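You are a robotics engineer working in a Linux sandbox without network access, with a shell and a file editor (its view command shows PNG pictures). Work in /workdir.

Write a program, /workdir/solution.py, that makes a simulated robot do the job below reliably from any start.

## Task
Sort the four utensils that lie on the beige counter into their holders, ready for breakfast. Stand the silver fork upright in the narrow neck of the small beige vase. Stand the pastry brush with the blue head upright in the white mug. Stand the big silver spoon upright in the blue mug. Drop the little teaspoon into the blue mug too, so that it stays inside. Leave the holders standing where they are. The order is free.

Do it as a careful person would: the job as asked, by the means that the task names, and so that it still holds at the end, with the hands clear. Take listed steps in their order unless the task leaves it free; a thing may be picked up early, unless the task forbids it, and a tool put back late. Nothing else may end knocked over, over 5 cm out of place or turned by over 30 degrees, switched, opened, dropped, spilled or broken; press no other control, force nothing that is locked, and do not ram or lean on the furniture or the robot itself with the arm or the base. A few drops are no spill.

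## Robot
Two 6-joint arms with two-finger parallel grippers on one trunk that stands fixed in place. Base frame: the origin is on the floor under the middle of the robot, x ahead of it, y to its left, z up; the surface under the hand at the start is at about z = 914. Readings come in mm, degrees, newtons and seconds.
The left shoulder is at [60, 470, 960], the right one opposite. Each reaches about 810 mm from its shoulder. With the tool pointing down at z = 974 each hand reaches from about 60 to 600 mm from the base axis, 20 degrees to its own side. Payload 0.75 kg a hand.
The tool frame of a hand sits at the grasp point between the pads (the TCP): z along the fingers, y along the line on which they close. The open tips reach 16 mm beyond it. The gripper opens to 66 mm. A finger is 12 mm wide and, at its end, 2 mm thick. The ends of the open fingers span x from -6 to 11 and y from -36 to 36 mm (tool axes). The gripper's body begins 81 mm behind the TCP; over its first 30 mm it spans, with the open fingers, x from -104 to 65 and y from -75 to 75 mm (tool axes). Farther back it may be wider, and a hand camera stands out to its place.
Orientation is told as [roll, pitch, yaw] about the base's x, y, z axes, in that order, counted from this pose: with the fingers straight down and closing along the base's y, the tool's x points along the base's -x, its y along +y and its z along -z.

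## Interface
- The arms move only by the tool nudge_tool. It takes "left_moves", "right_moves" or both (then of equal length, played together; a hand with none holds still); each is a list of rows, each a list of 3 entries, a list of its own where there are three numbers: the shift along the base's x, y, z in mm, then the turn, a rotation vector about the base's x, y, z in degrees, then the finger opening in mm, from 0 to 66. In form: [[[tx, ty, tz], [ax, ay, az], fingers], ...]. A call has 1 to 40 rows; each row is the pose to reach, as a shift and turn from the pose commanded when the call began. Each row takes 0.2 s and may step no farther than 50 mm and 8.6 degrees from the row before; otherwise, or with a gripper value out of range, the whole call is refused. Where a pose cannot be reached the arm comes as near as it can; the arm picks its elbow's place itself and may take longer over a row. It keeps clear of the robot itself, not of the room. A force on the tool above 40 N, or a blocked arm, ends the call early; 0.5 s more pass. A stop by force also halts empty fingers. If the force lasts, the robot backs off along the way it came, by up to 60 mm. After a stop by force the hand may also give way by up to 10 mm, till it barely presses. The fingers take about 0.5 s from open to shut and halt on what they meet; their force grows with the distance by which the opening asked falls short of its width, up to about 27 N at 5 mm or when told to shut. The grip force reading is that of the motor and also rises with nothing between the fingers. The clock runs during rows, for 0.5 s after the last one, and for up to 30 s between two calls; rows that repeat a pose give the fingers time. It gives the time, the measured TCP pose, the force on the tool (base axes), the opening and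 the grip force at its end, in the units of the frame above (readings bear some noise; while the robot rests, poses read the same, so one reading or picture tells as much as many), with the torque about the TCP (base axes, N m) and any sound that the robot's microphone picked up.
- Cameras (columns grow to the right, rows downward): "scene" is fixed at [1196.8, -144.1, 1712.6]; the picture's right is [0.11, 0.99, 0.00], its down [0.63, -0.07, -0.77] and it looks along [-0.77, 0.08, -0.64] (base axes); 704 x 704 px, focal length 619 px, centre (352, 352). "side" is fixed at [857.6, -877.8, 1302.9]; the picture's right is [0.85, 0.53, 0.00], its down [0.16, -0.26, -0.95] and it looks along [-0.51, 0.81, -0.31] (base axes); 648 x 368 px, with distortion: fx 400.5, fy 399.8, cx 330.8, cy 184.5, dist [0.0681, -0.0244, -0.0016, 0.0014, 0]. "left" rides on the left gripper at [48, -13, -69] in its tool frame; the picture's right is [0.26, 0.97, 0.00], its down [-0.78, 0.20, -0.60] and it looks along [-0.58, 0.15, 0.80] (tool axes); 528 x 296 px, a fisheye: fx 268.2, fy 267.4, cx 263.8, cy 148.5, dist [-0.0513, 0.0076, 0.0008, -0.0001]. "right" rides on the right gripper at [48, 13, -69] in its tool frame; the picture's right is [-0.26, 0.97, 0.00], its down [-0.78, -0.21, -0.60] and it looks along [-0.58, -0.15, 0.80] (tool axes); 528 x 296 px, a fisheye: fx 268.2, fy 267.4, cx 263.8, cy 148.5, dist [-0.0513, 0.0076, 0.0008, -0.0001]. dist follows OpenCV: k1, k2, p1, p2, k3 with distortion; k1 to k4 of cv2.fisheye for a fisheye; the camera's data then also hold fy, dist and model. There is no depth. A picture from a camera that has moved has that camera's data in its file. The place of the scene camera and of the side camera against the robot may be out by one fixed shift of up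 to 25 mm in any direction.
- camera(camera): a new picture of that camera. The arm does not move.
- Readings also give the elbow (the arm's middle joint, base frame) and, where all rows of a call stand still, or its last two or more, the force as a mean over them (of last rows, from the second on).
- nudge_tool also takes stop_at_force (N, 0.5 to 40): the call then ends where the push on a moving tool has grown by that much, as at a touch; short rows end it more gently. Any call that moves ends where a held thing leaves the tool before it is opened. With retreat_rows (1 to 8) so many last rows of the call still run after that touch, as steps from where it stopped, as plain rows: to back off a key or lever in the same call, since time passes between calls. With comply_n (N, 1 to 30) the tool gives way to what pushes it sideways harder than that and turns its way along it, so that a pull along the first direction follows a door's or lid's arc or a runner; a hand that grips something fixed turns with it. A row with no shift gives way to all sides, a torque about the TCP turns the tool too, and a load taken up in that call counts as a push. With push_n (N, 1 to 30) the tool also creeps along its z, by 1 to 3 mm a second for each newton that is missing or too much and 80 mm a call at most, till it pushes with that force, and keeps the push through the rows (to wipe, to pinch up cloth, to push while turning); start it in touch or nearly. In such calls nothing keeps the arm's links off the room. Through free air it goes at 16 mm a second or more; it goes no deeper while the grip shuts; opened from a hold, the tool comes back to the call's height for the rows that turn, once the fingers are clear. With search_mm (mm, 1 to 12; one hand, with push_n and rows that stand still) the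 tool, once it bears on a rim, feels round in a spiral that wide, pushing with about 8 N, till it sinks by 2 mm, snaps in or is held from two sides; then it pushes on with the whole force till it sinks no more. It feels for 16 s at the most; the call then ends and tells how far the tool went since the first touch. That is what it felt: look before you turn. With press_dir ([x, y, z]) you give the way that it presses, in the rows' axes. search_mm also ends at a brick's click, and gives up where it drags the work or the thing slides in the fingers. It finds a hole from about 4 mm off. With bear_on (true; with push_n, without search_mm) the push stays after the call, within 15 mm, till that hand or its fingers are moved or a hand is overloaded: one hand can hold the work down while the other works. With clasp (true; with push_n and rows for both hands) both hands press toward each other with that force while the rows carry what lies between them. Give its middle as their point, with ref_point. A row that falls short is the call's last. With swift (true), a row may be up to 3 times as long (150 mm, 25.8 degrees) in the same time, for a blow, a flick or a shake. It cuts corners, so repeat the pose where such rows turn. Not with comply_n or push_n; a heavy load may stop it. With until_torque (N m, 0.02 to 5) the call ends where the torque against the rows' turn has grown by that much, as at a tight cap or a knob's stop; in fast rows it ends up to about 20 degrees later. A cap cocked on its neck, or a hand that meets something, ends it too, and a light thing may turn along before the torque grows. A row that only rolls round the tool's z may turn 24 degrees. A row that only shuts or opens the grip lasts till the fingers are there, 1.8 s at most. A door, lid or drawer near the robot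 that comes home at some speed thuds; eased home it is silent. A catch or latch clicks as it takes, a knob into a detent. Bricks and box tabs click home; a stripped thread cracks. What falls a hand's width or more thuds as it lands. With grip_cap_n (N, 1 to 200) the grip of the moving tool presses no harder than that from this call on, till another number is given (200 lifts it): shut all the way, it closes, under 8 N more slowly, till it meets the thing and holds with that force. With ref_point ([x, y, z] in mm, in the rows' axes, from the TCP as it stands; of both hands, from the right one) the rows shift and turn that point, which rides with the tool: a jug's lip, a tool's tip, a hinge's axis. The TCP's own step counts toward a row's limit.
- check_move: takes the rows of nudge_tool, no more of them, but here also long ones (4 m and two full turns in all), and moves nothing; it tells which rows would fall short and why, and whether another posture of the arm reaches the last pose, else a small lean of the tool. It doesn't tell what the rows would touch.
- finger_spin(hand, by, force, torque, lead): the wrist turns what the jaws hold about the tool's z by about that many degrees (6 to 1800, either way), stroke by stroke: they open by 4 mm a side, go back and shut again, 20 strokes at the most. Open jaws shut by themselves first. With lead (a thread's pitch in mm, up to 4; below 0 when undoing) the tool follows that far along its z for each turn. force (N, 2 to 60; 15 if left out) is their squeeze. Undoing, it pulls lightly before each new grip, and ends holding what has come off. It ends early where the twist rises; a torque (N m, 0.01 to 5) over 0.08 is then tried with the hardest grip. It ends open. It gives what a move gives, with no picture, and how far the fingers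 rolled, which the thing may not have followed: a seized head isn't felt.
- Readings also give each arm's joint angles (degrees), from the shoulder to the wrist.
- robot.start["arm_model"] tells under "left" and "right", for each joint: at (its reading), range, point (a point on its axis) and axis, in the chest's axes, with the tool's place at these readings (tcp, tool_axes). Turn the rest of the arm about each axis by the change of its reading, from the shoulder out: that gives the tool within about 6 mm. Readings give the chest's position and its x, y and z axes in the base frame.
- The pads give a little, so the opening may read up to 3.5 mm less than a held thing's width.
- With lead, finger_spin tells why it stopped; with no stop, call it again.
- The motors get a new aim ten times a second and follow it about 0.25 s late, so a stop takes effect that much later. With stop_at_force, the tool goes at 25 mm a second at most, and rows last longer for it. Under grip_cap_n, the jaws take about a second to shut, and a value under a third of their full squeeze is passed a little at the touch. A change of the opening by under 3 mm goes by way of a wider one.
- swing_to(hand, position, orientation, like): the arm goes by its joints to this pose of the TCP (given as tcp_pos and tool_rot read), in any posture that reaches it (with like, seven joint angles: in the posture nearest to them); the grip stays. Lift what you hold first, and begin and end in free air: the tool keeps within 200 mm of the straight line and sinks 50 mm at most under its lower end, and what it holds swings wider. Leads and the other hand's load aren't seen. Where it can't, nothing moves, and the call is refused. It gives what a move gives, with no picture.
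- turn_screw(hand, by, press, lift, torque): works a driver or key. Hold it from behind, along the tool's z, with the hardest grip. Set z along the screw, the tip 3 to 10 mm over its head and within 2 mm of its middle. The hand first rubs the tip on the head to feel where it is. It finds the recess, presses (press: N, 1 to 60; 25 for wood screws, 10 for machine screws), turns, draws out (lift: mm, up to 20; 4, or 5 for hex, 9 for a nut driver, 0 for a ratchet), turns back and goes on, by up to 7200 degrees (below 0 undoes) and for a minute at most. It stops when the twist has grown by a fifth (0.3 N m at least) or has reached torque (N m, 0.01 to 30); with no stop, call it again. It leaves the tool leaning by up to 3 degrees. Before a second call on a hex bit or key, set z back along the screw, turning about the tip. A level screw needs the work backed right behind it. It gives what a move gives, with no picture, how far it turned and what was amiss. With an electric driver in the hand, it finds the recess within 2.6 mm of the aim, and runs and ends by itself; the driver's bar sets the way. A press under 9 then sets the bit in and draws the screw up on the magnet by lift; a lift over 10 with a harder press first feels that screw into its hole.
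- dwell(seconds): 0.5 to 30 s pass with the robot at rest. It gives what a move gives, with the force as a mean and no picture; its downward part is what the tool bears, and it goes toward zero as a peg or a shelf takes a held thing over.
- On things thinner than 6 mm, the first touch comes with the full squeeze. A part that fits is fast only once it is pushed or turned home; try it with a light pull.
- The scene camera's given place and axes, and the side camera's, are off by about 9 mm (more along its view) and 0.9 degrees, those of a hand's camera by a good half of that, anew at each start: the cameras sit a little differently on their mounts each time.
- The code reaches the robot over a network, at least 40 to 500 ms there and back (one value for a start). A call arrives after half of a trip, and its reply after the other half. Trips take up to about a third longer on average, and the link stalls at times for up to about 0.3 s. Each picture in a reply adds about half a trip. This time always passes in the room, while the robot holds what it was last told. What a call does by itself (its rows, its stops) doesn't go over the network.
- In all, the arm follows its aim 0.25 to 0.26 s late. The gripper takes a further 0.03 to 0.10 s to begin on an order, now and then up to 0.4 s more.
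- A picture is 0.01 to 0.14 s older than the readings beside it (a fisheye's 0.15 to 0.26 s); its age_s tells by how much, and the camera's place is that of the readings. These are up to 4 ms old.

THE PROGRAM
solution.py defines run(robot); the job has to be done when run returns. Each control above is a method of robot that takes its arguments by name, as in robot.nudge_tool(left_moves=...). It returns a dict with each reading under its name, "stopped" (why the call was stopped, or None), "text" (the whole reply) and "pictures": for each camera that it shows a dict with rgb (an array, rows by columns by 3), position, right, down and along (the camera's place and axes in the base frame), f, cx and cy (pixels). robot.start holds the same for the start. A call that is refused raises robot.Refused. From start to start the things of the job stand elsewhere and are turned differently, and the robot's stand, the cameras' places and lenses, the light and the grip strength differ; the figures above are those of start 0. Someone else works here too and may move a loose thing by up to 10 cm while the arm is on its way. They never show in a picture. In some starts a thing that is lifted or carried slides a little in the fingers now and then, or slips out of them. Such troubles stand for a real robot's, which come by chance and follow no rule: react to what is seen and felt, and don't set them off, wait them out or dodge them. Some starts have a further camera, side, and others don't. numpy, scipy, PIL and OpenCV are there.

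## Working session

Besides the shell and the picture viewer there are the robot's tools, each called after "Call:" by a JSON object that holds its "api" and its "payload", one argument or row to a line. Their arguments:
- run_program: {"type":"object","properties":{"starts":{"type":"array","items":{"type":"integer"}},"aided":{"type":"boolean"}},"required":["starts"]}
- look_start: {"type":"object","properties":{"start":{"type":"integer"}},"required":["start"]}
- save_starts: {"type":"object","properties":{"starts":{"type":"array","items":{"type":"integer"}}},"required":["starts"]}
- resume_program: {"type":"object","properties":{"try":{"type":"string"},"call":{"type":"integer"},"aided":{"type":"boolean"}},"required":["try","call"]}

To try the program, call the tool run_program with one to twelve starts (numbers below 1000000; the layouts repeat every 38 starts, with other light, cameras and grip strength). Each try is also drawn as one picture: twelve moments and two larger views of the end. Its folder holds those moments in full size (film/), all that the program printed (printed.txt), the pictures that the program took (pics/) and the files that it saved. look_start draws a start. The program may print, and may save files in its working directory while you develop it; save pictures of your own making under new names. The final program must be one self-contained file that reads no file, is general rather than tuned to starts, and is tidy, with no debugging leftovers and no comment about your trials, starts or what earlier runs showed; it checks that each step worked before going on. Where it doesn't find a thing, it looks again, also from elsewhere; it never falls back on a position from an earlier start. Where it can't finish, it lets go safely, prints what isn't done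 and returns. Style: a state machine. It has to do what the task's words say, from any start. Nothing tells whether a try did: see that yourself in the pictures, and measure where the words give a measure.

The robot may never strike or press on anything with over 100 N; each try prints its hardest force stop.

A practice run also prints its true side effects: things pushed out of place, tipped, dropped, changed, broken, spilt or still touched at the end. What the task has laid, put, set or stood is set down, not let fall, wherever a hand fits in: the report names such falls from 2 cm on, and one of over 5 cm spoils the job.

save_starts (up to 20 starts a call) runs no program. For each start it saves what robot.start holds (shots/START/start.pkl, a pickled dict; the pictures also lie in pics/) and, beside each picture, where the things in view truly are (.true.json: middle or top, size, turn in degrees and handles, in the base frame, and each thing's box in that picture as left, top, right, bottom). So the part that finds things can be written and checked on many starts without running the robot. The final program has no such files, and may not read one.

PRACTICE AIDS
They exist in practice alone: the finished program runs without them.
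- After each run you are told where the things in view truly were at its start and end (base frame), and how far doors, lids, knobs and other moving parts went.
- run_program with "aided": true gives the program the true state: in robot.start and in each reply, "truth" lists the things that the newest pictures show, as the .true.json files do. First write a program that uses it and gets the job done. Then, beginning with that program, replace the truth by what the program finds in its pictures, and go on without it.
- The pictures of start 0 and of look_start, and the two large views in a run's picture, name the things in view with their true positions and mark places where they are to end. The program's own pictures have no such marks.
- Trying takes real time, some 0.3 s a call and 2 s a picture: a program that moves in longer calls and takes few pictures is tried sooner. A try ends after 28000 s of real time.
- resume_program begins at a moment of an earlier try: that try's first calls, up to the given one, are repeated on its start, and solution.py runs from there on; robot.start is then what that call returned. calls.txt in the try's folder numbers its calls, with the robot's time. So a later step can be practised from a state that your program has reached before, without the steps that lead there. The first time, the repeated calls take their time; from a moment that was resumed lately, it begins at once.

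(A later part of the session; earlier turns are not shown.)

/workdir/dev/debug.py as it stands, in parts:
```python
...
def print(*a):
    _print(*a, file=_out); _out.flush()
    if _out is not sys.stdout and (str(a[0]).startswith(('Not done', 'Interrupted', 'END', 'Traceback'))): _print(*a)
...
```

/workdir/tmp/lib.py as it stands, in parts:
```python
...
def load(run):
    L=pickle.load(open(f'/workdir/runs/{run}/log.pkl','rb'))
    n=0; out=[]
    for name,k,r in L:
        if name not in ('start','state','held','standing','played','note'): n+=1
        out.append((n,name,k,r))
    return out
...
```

```bash
cd /workdir && cat tmp/tilts.py; python - <<'E'
import pickle
L=pickle.load(open('runs/008_start79/log.pkl','rb'))
n=0
for name,k,r in L:
    if name in('nudge_tool','camera'):
        n+=1
        if n>250 and r.get('truth'):
            print(n,name,k.get('camera',''),[(t['name'][:3],t['centre'],t['yaw'],t['tilt']) for t in r['truth'] if 'spoon' in t['name']])
E
```

```text
import sys; sys.path.insert(0,'/workdir/tmp')
from lib import *
import re
# tilts.py name runs: truth of a utensil from its release on
for who in sys.argv[1].split(','):
  tn={'brush':'pastry brush'}.get(who,who); print(who)
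  for run in sys.argv[2:]:
    L=load(run); out=[]; on=False; last=None; t=0; prev=None; held=None; t0=0
    m=re.findall(r'RELEASE %s (\w+) \[(.*)\]'%who,open(f'/workdir/runs/{run}/debug.txt').read())
    for n,name,k,r in L:
        t=r.get('time',t)
        if name=='state' and k['state']=='release' and k['name']==who:
            on=True; t0=t; out=[prev]; last=None; held=Pose(*k['held']); 
        for x in r.get('truth') or []:
            if x['name']==tn:
                lean=abs(90-abs(x['tilt'])); prev='(%s)'%lean
                if on and lean!=last: out.append('[%d]+%.0fs:%s z%.0f'%(n,t-t0,lean,x['foot_top_z'][0])); last=lean
    if m: print('',run[9:],m[-1][0][0],[float(x) for x in m[-1][1].split()][:3],'tooltilt %.0f'%np.degrees(np.arcsin(-held.R[2,0])),'side %.0f'%held.R[2,2],' '.join(out[:7]))
251 nudge_tool  [('spo', [427.0, 155.0, 1013.0], -115.0, 107), ('tea', [337.0, 328.0, 921.0], -28.0, 0)]
252 camera scene [('spo', [427.0, 155.0, 1013.0], -115.0, 107), ('tea', [337.0, 328.0, 921.0], -28.0, 0)]
253 camera left [('spo', [427.0, 155.0, 1013.0], -115.0, 107), ('tea', [337.0, 328.0, 921.0], -28.0, 0)]
254 camera right [('spo', [427.0, 155.0, 1013.0], -115.0, 107), ('tea', [337.0, 328.0, 921.0], -28.0, 0)]
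255 nudge_tool  [('spo', [427.0, 155.0, 1013.0], -115.0, 107), ('tea', [337.0, 328.0, 921.0], -28.0, 0)]
256 nudge_tool  [('spo', [427.0, 155.0, 1013.0], -115.0, 107), ('tea', [337.0, 328.0, 921.0], -28.0, 0)]
257 nudge_tool  [('spo', [427.0, 155.0, 1013.0], -115.0, 107), ('tea', [337.0, 328.0, 921.0], -28.0, 0)]
258 camera scene [('spo', [427.0, 155.0, 1013.0], -115.0, 107), ('tea', [337.0, 328.0, 921.0], -28.0, 0)]
259 camera left [('spo', [427.0, 155.0, 1013.0], -115.0, 107), ('tea', [337.0, 328.0, 921.0], -28.0, 0)]
260 nudge_tool  [('spo', [427.0, 155.0, 1013.0], -115.0, 107), ('tea', [337.0, 328.0, 921.0], -28.0, 0)]
261 camera scene [('spo', [427.0, 155.0, 1013.0], -115.0, 107), ('tea', [337.0, 328.0, 921.0], -28.0, 0)]
262 camera left [('spo', [427.0, 155.0, 1013.0], -115.0, 107), ('tea', [337.0, 328.0, 921.0], -28.0, 0)]
263 nudge_tool  [('spo', [427.0, 155.0, 1013.0], -115.0, 107), ('tea', [337.0, 328.0, 921.0], -28.0, 0)]
264 nudge_tool  [('spo', [427.0, 155.0, 1013.0], -115.0, 107), ('tea', [337.0, 328.0, 921.0], -28.0, 0)]
265 nudge_tool  [('spo', [427.0, 155.0, 1013.0], -115.0, 107), ('tea', [337.0, 328.0, 921.0], -28.0, 0)]
266 nudge_tool  [('spo', [427.0, 155.0, 1013.0], -115.0, 107), ('tea', [337.0, 328.0, 921.0], -29.0, 3)]
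267 nudge_tool  [('spo', [427.0, 155.0, 1013.0], -115.0, 107), ('tea', [337.0, 328.0, 954.0], -29.0, 3)]
268 nudge_tool  [('spo', [427.0, 155.0, 1013.0], -115.0, 107), ('tea', [324.0, 333.0, 1003.0], -29.0, 3)]
269 nudge_tool  [('spo', [427.0, 155.0, 1013.0], -115.0, 107), ('tea', [419.0, 121.0, 1229.0], -54.0, 105)]
270 nudge_tool  [('spo', [427.0, 155.0, 1013.0], -115.0, 107), ('tea', [415.0, 109.0, 1150.0], 42.0, 96)]
271 nudge_tool  [('spo', [427.0, 155.0, 1013.0], -115.0, 107), ('tea', [414.0, 109.0, 1148.0], 43.0, 96)]
272 camera scene [('spo', [427.0, 155.0, 1013.0], -115.0, 107), ('tea', [414.0, 109.0, 1148.0], 43.0, 96)]
273 camera right [('spo', [427.0, 155.0, 1013.0], -115.0, 107), ('tea', [414.0, 109.0, 1148.0], 43.0, 96)]
274 nudge_tool  [('spo', [427.0, 155.0, 1013.0], -115.0, 107), ('tea', [410.0, 108.0, 1097.0], 55.0, 92)]
275 nudge_tool  [('spo', [427.0, 155.0, 1013.0], -115.0, 107), ('tea', [412.0, 107.0, 1102.0], 53.0, 92)]
276 nudge_tool  [('spo', [427.0, 155.0, 1013.0], -115.0, 107), ('tea', [412.0, 109.0, 1085.0], 52.0, 93)]
277 camera scene [('spo', [427.0, 155.0, 1013.0], -115.0, 107), ('tea', [412.0, 109.0, 1085.0], 52.0, 93)]
278 camera right [('spo', [427.0, 155.0, 1013.0], -115.0, 107), ('tea', [412.0, 109.0, 1085.0], 52.0, 93)]
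279 nudge_tool  [('spo', [427.0, 155.0, 1013.0], -115.0, 107), ('tea', [412.0, 111.0, 1082.0], 56.0, 93)]
280 nudge_tool  [('spo', [427.0, 155.0, 1013.0], -115.0, 107), ('tea', [415.0, 114.0, 1082.0], 55.0, 93)]
281 nudge_tool  [('spo', [427.0, 155.0, 1013.0], -115.0, 107), ('tea', [413.0, 114.0, 1053.0], 55.0, 93)]
282 nudge_tool  [('spo', [427.0, 155.0, 1014.0], -118.0, 105), ('tea', [415.0, 111.0, 1020.0], 53.0, 94)]
283 nudge_tool  [('spo', [427.0, 155.0, 1015.0], -127.0, 101), ('tea', [415.0, 113.0, 1016.0], 54.0, 93)]
284 camera scene [('spo', [427.0, 155.0, 1015.0], -127.0, 101), ('tea', [415.0, 113.0, 1016.0], 54.0, 93)]
285 camera right [('spo', [427.0, 155.0, 1015.0], -128.0, 101), ('tea', [415.0, 113.0, 1016.0], 54.0, 93)]
286 nudge_tool  [('spo', [442.0, 116.0, 998.0], 141.0, 60), ('tea', [410.0, 103.0, 1013.0], 41.0, 99)]
287 nudge_tool  [('spo', [441.0, 115.0, 998.0], 140.0, 59), ('tea', [410.0, 102.0, 1006.0], 44.0, 99)]
288 nudge_tool  [('spo', [441.0, 114.0, 998.0], 138.0, 58), ('tea', [411.0, 101.0, 998.0], 48.0, 98)]
289 nudge_tool  [('spo', [441.0, 114.0, 998.0], 138.0, 58), ('tea', [411.0, 101.0, 998.0], 48.0, 98)]
290 nudge_tool  [('spo', [439.0, 110.0, 997.0], 134.0, 56), ('tea', [409.0, 101.0, 989.0], 43.0, 100)]
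291 nudge_tool  [('spo', [439.0, 110.0, 997.0], 134.0, 56), ('tea', [409.0, 101.0, 989.0], 43.0, 100)]
292 nudge_tool  [('spo', [439.0, 110.0, 997.0], 134.0, 56), ('tea', [409.0, 101.0, 989.0], 43.0, 100)]
293 camera scene [('spo', [439.0, 110.0, 997.0], 134.0, 56), ('tea', [409.0, 101.0, 989.0], 43.0, 100)]
294 camera left [('spo', [439.0, 110.0, 997.0], 134.0, 56), ('tea', [409.0, 101.0, 989.0], 43.0, 100)]
295 camera right [('spo', [439.0, 110.0, 997.0], 134.0, 56), ('tea', [409.0, 101.0, 989.0], 43.0, 100)]
296 nudge_tool  [('spo', [439.0, 110.0, 997.0], 134.0, 56), ('tea', [409.0, 101.0, 989.0], 43.0, 100)]
297 nudge_tool  [('spo', [439.0, 110.0, 997.0], 134.0, 56), ('tea', [409.0, 101.0, 989.0], 43.0, 100)]
298 nudge_tool  [('spo', [439.0, 110.0, 997.0], 134.0, 56), ('tea', [409.0, 101.0, 989.0], 43.0, 100)]
299 camera scene [('spo', [439.0, 110.0, 997.0], 134.0, 56), ('tea', [409.0, 101.0, 989.0], 43.0, 100)]
300 camera left [('spo', [439.0, 110.0, 997.0], 134.0, 56), ('tea', [409.0, 101.0, 989.0], 43.0, 100)]
301 camera right [('spo', [439.0, 110.0, 997.0], 134.0, 56), ('tea', [409.0, 101.0, 989.0], 43.0, 100)]
```

```bash
cd /workdir && awk '/\[22\] t=.*CHOOSE/{p=1} /\[106\] t=/{p=0} p' tmp/s87.txt | grep -v "lying q\|found" | cut -c1-185 | sed -n '12,90p'; echo ==== 91;  awk '/\[22\] t=.*CHOOSE/{p=1} /\[92\] t=/{p=0} p' tmp/s91.txt | grep -v "lying q\|found" | cut -c1-185 | sed -n '8,80p'
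```

```text
[34] t=106 HAND_OVER fork right None
 [36] reach l [ 505.6 62. 1156. ] err [-0.9 -0.2 3.5] 0.3 F [-14.4, 9.5, -4.8] w 45.9
 [38] held q=0.68 seen=2.1 foot moved [-6.5 -0.5 -0.9] tcp-in-utensil [47.5 1.5 16.3] w=8.9 | vs truth dc [-1. 1.3 -0.7] z [1103.9 1153.1]/[1103, 1161] tilt 113 yaw 34.0 (-8,34)
 [39] reach l [ 516.9 27.2 1139.9] err [ 0.3 -0.3 0.1] 0.5 F [-17.6, 12.6, -5.1] w 45.9
 [41] held q=0.64 seen=2.0 foot moved [ 1.4 0.1 -1.2] tcp-in-utensil [48.8 1. 16.1] w=8.9 | vs truth dc [-2.1 0.1 -0.4] z [1103.3 1152.1]/[1102, 1160] tilt 113 yaw 34.0 (-8,35)
 [42] reach l [ 520.2 -0.8 1129. ] err [-0.1 0.2 2.2] 0.3 F [-11.1, 10, -2] w 45.9
 [44] grip l 0 -> 3.6/27.7 F [12.9, -7.7, 5.1] z 1129.7
 [46] grip r 46 -> 46.2/0.1 F [-12.5, -6.7, -1.5] z 1137.4
 [47] reach r [ 497.9 -97.4 1111.4] err [-0.3 1.9 -1.1] 0.2 F [6.8, 3.6, 5.3] w 46.2
[48] t=141 ROUTE fork left None
[48] t=141 CARRY fork left [310. 7. 0. 0.]
[49] t=147 WATCH fork left [310. 7. 0. 0.]
[50] t=153 AIM fork left [310. 7. 0. 0.]
 [52] unseen {'white mug'}
 [52] held q=0.65 seen=1.7 foot moved [ 1.7 -3.3 0.8] tcp-in-utensil [106.9 0.3 11.2] w=3.6 | vs truth dc [-3.4 0.9 1.4] z [1025.2 1219.6]/[1023, 1220] tilt 93 yaw -64.0 (88,-13)
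 [53] reach l [ 690.7 142.9 1133.5] err [-1.6 0. 0.3] 0.3 F [-27.3, 7.3, -8.3] w 3.6
[53] t=156 LOWER fork left [310. 7. 0. 0.]
 [55] reach l [ 690.7 142.9 1118.5] err [0.5 0.4 0.2] 0.1 F [24.1, -7.7, 2.5] w 3.6
 [57] unseen {'white mug'}
 [57] held q=0.62 seen=1.7 foot moved [-2.4 -0.8 -0.9] tcp-in-utensil [104.3 1. 11.1] w=3.6 | vs truth dc [-3.2 0.9 2.9] z [1014.7 1209. ]/[1010, 1207] tilt 93 yaw -84.0 (88,-27)
 [60] reach l [ 689.8 141.9 1114. ] err [-0.4 -0.6 -4. ] 0.9 F [3.4, -1.7, 4.9] w 3.6
 [62] reach l [ 689.8 141.9 1086. ] err [1.3 0.8 2.1] 0.5 F [5.1, -1.3, -7.7] w 3.6
 [63] reach l [ 688.7 143.2 1052.5] err [-1.1 -0.2 -0.1] 0.4 F [22.3, -8, -2.1] w 3.6
 [65] held q=0.55 seen=1.2 foot moved [2.1 1.6 1.5] tcp-in-utensil [106.7 1.1 10.9] w=3.6 | vs truth dc [-3.3 1.8 1.1] z [ 945.9 1140.4]/[944, 1141] tilt 93 yaw -95.0 (88,-86)
 [66] reach l [ 687.7 143. 1130.8] err [-0.3 0.5 5. ] 0.4 F [-27.1, 9, -8.9] w 3.6
[66] t=177 AIM fork left [310. 7. 0. 0.]
 [68] unseen {'white mug'}
 [68] held q=0.63 seen=1.7 foot moved [ 0.5 -3.1 -0.2] tcp-in-utensil [107.3 -0.5 11.1] w=3.6 | vs truth dc [-4. 0.5 0.1] z [1028.9 1223.3]/[1027, 1224] tilt 93 yaw -98.0 (88,-72)
[68] t=177 ROUTE fork left [310. 7. 0. 0.]
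[68] t=177 CARRY fork left [0. 7. 0. 0.]
[70] t=191 WATCH fork left [0. 7. 0. 0.]
[71] t=198 AIM fork left [0. 7. 0. 0.]
 [73] held q=0.57 seen=1.8 foot moved [-1.1 4.8 -3.8] tcp-in-utensil [105.2 0.7 10.3] w=3.6 | vs truth dc [-3. 2.3 2.3] z [1030.8 1223.9]/[1026, 1223] tilt 94 yaw -38.0 (86,-21)
[73] t=198 ROUTE fork left [0. 7. 0. 0.]
[73] t=198 CARRY fork left [350. 7. 0. 0.]
[75] t=208 WATCH fork left [350. 7. 0. 0.]
[76] t=215 AIM fork left [350. 7. 0. 0.]
 [78] held q=0.58 seen=1.8 foot moved [1.2 3.2 0.6] tcp-in-utensil [106.5 1.1 10.2] w=3.6 | vs truth dc [-3.4 3. 1.4] z [1037.2 1231.6]/[1035, 1232] tilt 92 yaw -42.0 (87,-50)
 [81] reach l [ 694.7 151. 1133.1] err [ 0.7 0.1 -5.2] 0.4 F [26.1, -18.8, 5.5] w 3.6
[81] t=221 LOWER fork left [350. 7. 0. 0.]
 [84] reach l [ 694.7 151. 1118.1] err [ 0.3 -0.4 0.1] 0.3 F [20.8, -13.8, 1.7] w 3.6
 [86] unseen {'white mug'}
 [86] held q=0.57 seen=1.7 foot moved [-1.2 -0.7 -0.4] tcp-in-utensil [105.2 0.8 10.2] w=3.6 | vs truth dc [-3.1 2.2 2.5] z [1013.3 1207.6]/[1010, 1206] tilt 92 yaw -7.0 (88,-1)
 [88] reach l [ 694.4 151.1 1114.9] err [-0.3 0.4 1.4] 0.2 F [17.3, -12.7, 2.7] w 3.6
 [90] reach l [ 694.4 151.1 1086.9] err [0.8 0.6 0. ] 0.3 F [3.3, -0.7, -8.9] w 3.6
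 [91] reach l [ 692.8 151.3 1053.4] err [-0.4 -0.8 -0. ] 0.3 F [18.4, -13.9, -3.6] w 3.6
 [93] unseen {'white mug'}
 [93] held q=0.57 seen=1.2 foot moved [ 2.7 -1. 0.2] tcp-in-utensil [107.9 1.9 10.2] w=3.6 | vs truth dc [-2.7 3.1 -0.2] z [ 945.7 1140. ]/[945, 1141] tilt 93 yaw -12.0 (88,15)
 [96] reach l [ 693.5 149.9 1040. ] err [-0.4 0.3 -0.3] 0.6 F [-0.7, -1.2, 3.7] w 3.6
 [98] reach l [ 694.8 149.1 1026.1] err [-0.5 -1.3 -0.2] 0.9 F [-14.9, 12.2, 2.3] w 3.6
[98] t=244 RELEASE fork left [350. 7. 0. 0.]
 [100] grip l 10 -> 9.3/0.2 F [5.8, -5.4, -0.7] z 1027.7
 [101] grip l 46 -> 46.2/0.0 F [-1.8, 2.3, -1.5] z 1027.7
 [102] reach l [ 646.2 156.1 1048.6] err [ 1.1 -2.2 -0.3] 0.8 F [17.3, -12.3, -3.4] w 46.2
[102] t=250 VERIFY fork left [350. 7. 0. 0.]
 [105] unseen {'white mug'}
 [105] standing fork [350. 7. 0.] q=0.48 seen=1.8 lean 24 az -27 | vs truth dc [-2. 3.4 0.3] z [ 918.3 1098.4]/[912, 1104] tilt 109 yaw -22.0 (72,-30)
[105] t=250 CHOOSE fork left [333. 23. 9.4]
 plan brush Pick(cost=(2.104197872955096), hand='right', option=array([112., -10., 7., 0.]))
[105] t=250 APPROACH brush right [112. -10. 7. 0.]
[109] t=267 GRASP brush right [112. -10. 7. 0.]
 [110] reach r [517.5 -84.6 961.1] err [-0.7 2.2 1.1] 0.5 F [5.9, 5.8, 7.2] w 46.0
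 [114] reach r [517.9 -84. 947.1] err [ 0.1 -0.3 -0.6] 0.3 F [29.2, 23, 6.3] w 38.1
 [116] reach r [517.6 -84.3 933.1] err [0.6 0.7 1.4] 0.9 F [-14.7, -14.2, 8.9] w 38.1
 [117] grip r 0 -> 19.5/27.8 F [3, 2, 15.5] z 933.5
 [118] reach r [517.6 -84.3 963.1] err [ 0.2 0.4 -6. ] 0.2 F [-26.2, -21.1, -9.3] w 19.5
 [119] reach r [ 508. -92.3 1013.1] err [-1.3 0. 1.8] 0.6 F [-6, -4.5, -10.8] w 19.5
[119] t=285 ROUTE brush right None
[119] t=285 CARRY brush right [190. 7. 0. 0.]
[120] t=292 WATCH brush right [190. 7. 0. 0.]
[121] t=297 AIM brush right [190. 7. 0. 0.]
 [123] held q=0.78 seen=1.7 foot moved [2.7 1.3 1. ] tcp-in-utensil [113.4 -2.3 19.4] w=19.6 | vs truth dc [-1.9 0.9 -1.4] z [1071.5 1275.8]/[1072, 1278] tilt 97 yaw -173.0 (83,-166)
 [124] reach r [ 331.3 29.2 1141.8] err [0.5 1.5 0.1] 0.3 F [-0.1, 5.2, 4.6] w 19.6
[124] t=301 LOWER brush right [190. 7. 0. 0.]
 [125] reach r [ 331.3 29.2 1126.8] err [ 0.3 -0.2 0.4] 0.2 F [0.3, 1.4, 4.9] w 19.6
 [127] held q=0.73 seen=2.0 foot moved [-0.2 -0.4 0.1] tcp-in-utensil [113.1 -2.2 19.8] w=19.6 | vs truth dc [-2. 0.8 -1. ] z [1016.7 1221.3]/[1016, 1223] tilt 96 yaw -177.0 (83,-168)
 [128] reach r [ 331. 29.4 1124.5] err [ 0.2 -0.5 -1.2] 0.4 F [1, 6.3, 2.6] w 19.6
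 [129] reach r [ 331. 29.4 1096.5] err [-0.2 0.4 1.7] 0.2 F [1.2, 3.5, 4.9] w 19.6
 [130] reach r [ 334.5 30. 1060.5] err [-0.4 0.1 -0.3] 0.5 F [0.8, 3.9, 4.5] w 19.6
==== 91
 [32] grip r 0 -> 5.6/33.0 F [5.2, 1.7, 11.3] z 932.5
 [33] reach r [ 571.1 -285.9 962.8] err [ 0.1 -1.3 -5.4] 0.2 F [-1.6, -1.5, -9.1] w 5.6
 [34] reach r [ 559.4 -290.2 1012.8] err [-0.8 0.7 1.7] 0.3 F [-0.7, -0.2, -8.9] w 5.6
[34] t=110 ROUTE fork right None
[34] t=110 CARRY fork right [190. 7. 0. 0.]
[35] t=118 WATCH fork right [190. 7. 0. 0.]
[36] t=124 AIM fork right [190. 7. 0. 0.]
 [38] held q=0.67 seen=1.7 foot moved [ -5. -0.3 -20.3] tcp-in-utensil [106.1 0.1 17.2] w=5.6 | vs truth dc [-1.3 1.3 -1.1] z [1033.1 1228.7]/[1034, 1230] tilt 81 yaw 14.0 (81,11)
[38] t=124 ROUTE fork right [190. 7. 0. 0.]
[38] t=124 CARRY fork right [ 70. 7. 180. 0.5]
[42] t=147 WATCH fork right [ 70. 7. 180. 0.5]
[43] t=151 AIM fork right [ 70. 7. 180. 0.5]
 [45] held q=0.72 seen=1.7 foot moved [ 2.2 -0.1 0.3] tcp-in-utensil [103.9 -0.4 18.2] w=5.6 | vs truth dc [-1.6 2.3 1.9] z [1041.6 1236.2]/[1040, 1235] tilt 78 yaw 69.0 (78,69)
 [46] reach r [ 553.8 30.4 1132.1] err [ 2.1 -0.2 -1.9] 0.5 F [30.4, 21.2, 7.5] w 5.6
[46] t=156 LOWER fork right [ 70. 7. 180. 0.5]
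 [47] reach r [ 553.8 30.4 1117.1] err [ 0.6 -1.1 1.5] 0.4 F [28.5, 20.9, 6.7] w 5.6
 [49] held q=0.71 seen=1.9 foot moved [-1.5 0.2 0.4] tcp-in-utensil [105.6 -0.6 17.4] w=5.6 | vs truth dc [-1.4 1.6 0.4] z [1011.9 1206.9]/[1012, 1207] tilt 79 yaw 70.0 (78,69)
 [51] reach r [ 554.4 31.7 1116.6] err [ 0.7 0.6 -1.4] 0.5 F [1.4, 0.8, 4.7] w 5.6
 [52] reach r [ 554.4 31.7 1088.6] err [ 0.1 -1.6 -1.9] 0.2 F [26.2, 19.2, 5.2] w 5.6
 [53] reach r [ 554.1 30.9 1055.1] err [ 0.3 -1.1 -1.3] 0.4 F [24.7, 17.3, 1.4] w 5.6
 [55] held q=0.62 seen=1.2 foot moved [ 0.1 -0.4 -0.4] tcp-in-utensil [105.3 -1.1 17.4] w=5.6 | vs truth dc [-2. 1.1 -0.2] z [ 947.5 1142.2]/[947, 1142] tilt 78 yaw 73.0 (78,71)
 [56] reach r [ 554.4 29.7 1132.3] err [ 0.2 -0.6 0.7] 0.4 F [-26.5, -17.4, -9.3] w 5.6
[56] t=174 AIM fork right [ 70. 7. 180. 0.5]
 [58] held q=0.72 seen=1.7 foot moved [ 0.6 0.3 -0.1] tcp-in-utensil [104.7 -1.1 17.4] w=5.6 | vs truth dc [-1.7 1.6 0.6] z [1027.3 1222. ]/[1026, 1222] tilt 78 yaw 71.0 (78,71)
 [58] reach r [ 554.8 30.8 1132.7] err [-0.1 -1.7 0.3] 1.0 F [-26.5, -17.4, -9.3] w 5.6
[58] t=174 LOWER fork right [ 70. 7. 180. 0.5]
 [59] reach r [ 554.8 30.8 1117.7] err [-1. 1.1 -0.7] 0.2 F [29.6, 22, 7.6] w 5.6
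 [61] held q=0.65 seen=1.9 foot moved [-1.5 0.2 0.5] tcp-in-utensil [106.3 -0.8 17.4] w=5.6 | vs truth dc [-1.5 1.2 -0.9] z [1009.7 1204.6]/[1010, 1205] tilt 79 yaw 71.0 (78,70)
 [61] reach r [ 554.7 31.5 1117.3] err [-0.9 0.4 -0.3] 0.3 F [29.6, 22, 7.6] w 5.6
 [62] reach r [ 554.7 31.5 1089.3] err [-0.3 1. 0.1] 0.2 F [28.3, 19.8, 4] w 5.6
 [63] reach r [ 554.4 30.7 1055.8] err [-0.6 0.8 1.2] 0.5 F [24.5, 17.1, 0.5] w 5.6
 [65] held q=0.64 seen=1.3 foot moved [-0.1 -0. -0.2] tcp-in-utensil [106.3 -0.9 17.6] w=5.6 | vs truth dc [-2.5 1.9 -0.9] z [ 949.7 1144.5]/[950, 1145] tilt 79 yaw 71.0 (78,70)
 [66] reach r [ 553.8 31.5 1135.5] err [ 1.3 -1.4 -0.1] 0.5 F [-24.7, -16.5, -10.1] w 5.6
[66] t=192 AIM fork right [ 70. 7. 180. 0.5]
 [68] held q=0.70 seen=1.7 foot moved [ 0.3 -0.1 -5.9] tcp-in-utensil [104.3 -0.8 17.1] w=5.6 | vs truth dc [-2.4 2. 0.3] z [1030.7 1224. ]/[1030, 1224] tilt 75 yaw 71.0 (75,70)
 [69] reach r [ 554.7 31.4 1132.2] err [ 0.3 0.1 -0.5] 0.1 F [29.3, 20.4, 6.2] w 5.6
[69] t=196 LOWER fork right [ 70. 7. 180. 0.5]
 [70] reach r [ 554.7 31.4 1117.2] err [-0.2 -0.8 0.7] 0.3 F [27.6, 20.2, 5.1] w 5.6
 [72] held q=0.69 seen=1.9 foot moved [-1.3 0.3 0. ] tcp-in-utensil [105.5 -0.4 17. ] w=5.6 | vs truth dc [-1.7 1.4 -0.1] z [1011.4 1206.3]/[1012, 1207] tilt 78 yaw 70.0 (78,69)
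 [75] reach r [ 554.7 32.6 1116.4] err [ 0.2 -1. 0.4] 0.3 F [2.6, 2.9, 5] w 5.6
 [76] reach r [ 554.7 32.6 1088.4] err [ 1.5 -1.6 0.4] 0.4 F [21.4, 14.4, 2.1] w 5.6
 [77] reach r [ 554.4 31.8 1054.9] err [-0.2 -0.1 1.9] 0.4 F [23.2, 14.8, 0.6] w 5.6
 [79] held q=0.68 seen=1.3 foot moved [-0.3 -0.2 -0.2] tcp-in-utensil [105.8 -0.5 16.6] w=5.6 | vs truth dc [-2.1 1.2 -0.4] z [ 950.2 1145.1]/[951, 1146] tilt 78 yaw 73.0 (78,71)
 [82] reach r [ 554.6 35.3 1039.8] err [-1. -0.1 0.7] 0.6 F [12.2, 10.1, -5.7] w 5.6
 [84] reach r [ 555.8 36.1 1026. ] err [-0.6 -0.5 1.3] 0.3 F [-14.4, -11.8, -1] w 5.6
[84] t=220 RELEASE fork right [ 70. 7. 180. 0.5]
 [86] grip r 12 -> 11.7/0.0 F [-8.6, -6, -5.3] z 1028.7
 [87] grip r 46 -> 45.9/0.1 F [-5.2, -2.6, -1.9] z 1028.2
 [88] reach r [ 540.5 -11.6 1048.7] err [-0. -0.7 4.1] 0.8 F [12.5, 9.2, -3.9] w 45.9
[88] t=229 VERIFY fork right [ 70. 7. 180. 0.5]
 [91] standing fork [ 70. 7. 180.] q=0.58 seen=1.9 lean 21 az 73 | vs truth dc [-1.8 2.6 0. ] z [ 918.5 1101.6]/[918, 1101] tilt 63 yaw 74.0 (63,73)
[91] t=229 CHOOSE fork right [ 72.6 21.6 181.9]
 plan brush Pick(cost=(0.0016000000000000003), hand='right', option=array([124., -10., 0., 0.]))
[91] t=229 APPROACH brush right [124. -10. 0. 0.]
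[95] t=244 GRASP brush right [124. -10. 0. 0.]
 [96] reach r [ 429.7 -217.7 959.8] err [-1. -0.2 1.7] 0.5 F [2.1, 0.9, 6.4] w 45.9
 [99] reach r [ 429.7 -217.7 945.8] err [0.1 0.9 0.2] 0.3 F [3.8, 1.9, 6.8] w 39.7
 [101] reach r [ 429.2 -218. 931.8] err [-0.1 1.7 -0.1] 0.1 F [-6.5, -3.4, 5.6] w 39.7
 [102] grip r 0 -> 20.8/33.2 F [-5.7, -4.5, 5.1] z 931.8
 [103] reach r [ 429.2 -218. 961.8] err [-0.7 0. -0.7] 0.3 F [-0.7, 0.8, -9.4] w 0.1
 [104] STOPPED stopped in row 1 (right hand): the held thing left the tool; the commanded pose is now the measured one
Interrupted in grasp: stopped in row 1 (right hand): the held thing left the tool; the commanded pose is now the measured one
[104] t=262 RECOVER brush right None
 [105] grip r 0 -> 0.1/26.0 F [-2.6, -3.8, -1.6] z 961.7
 [106] grip l 46 -> 46.2/0.0 F [-0.3, 0.6, -0.5] z 1155.0
 [107] grip r 46 -> 46.0/0.1 F [5.5, 4.3, 3] z 961.8
 [108] reach r [ 422.6 -222.8 1021.8] err [-1.3 1.1 -2.5] 0.6 F [-1, 0.5, -8.8] w 46.0
[108] t=270 CHOOSE brush right None
[108] t=270 SEARCH None right None
[122] t=315 CHOOSE None right None
 plan brush Pick(cost=(0.0016000000000000003), hand='right', option=array([124., -10., 0., 0.]))
[122] t=315 APPROACH brush right [124. -10. 0. 0.]
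[125] t=329 GRASP brush right [124. -10. 0. 0.]
```

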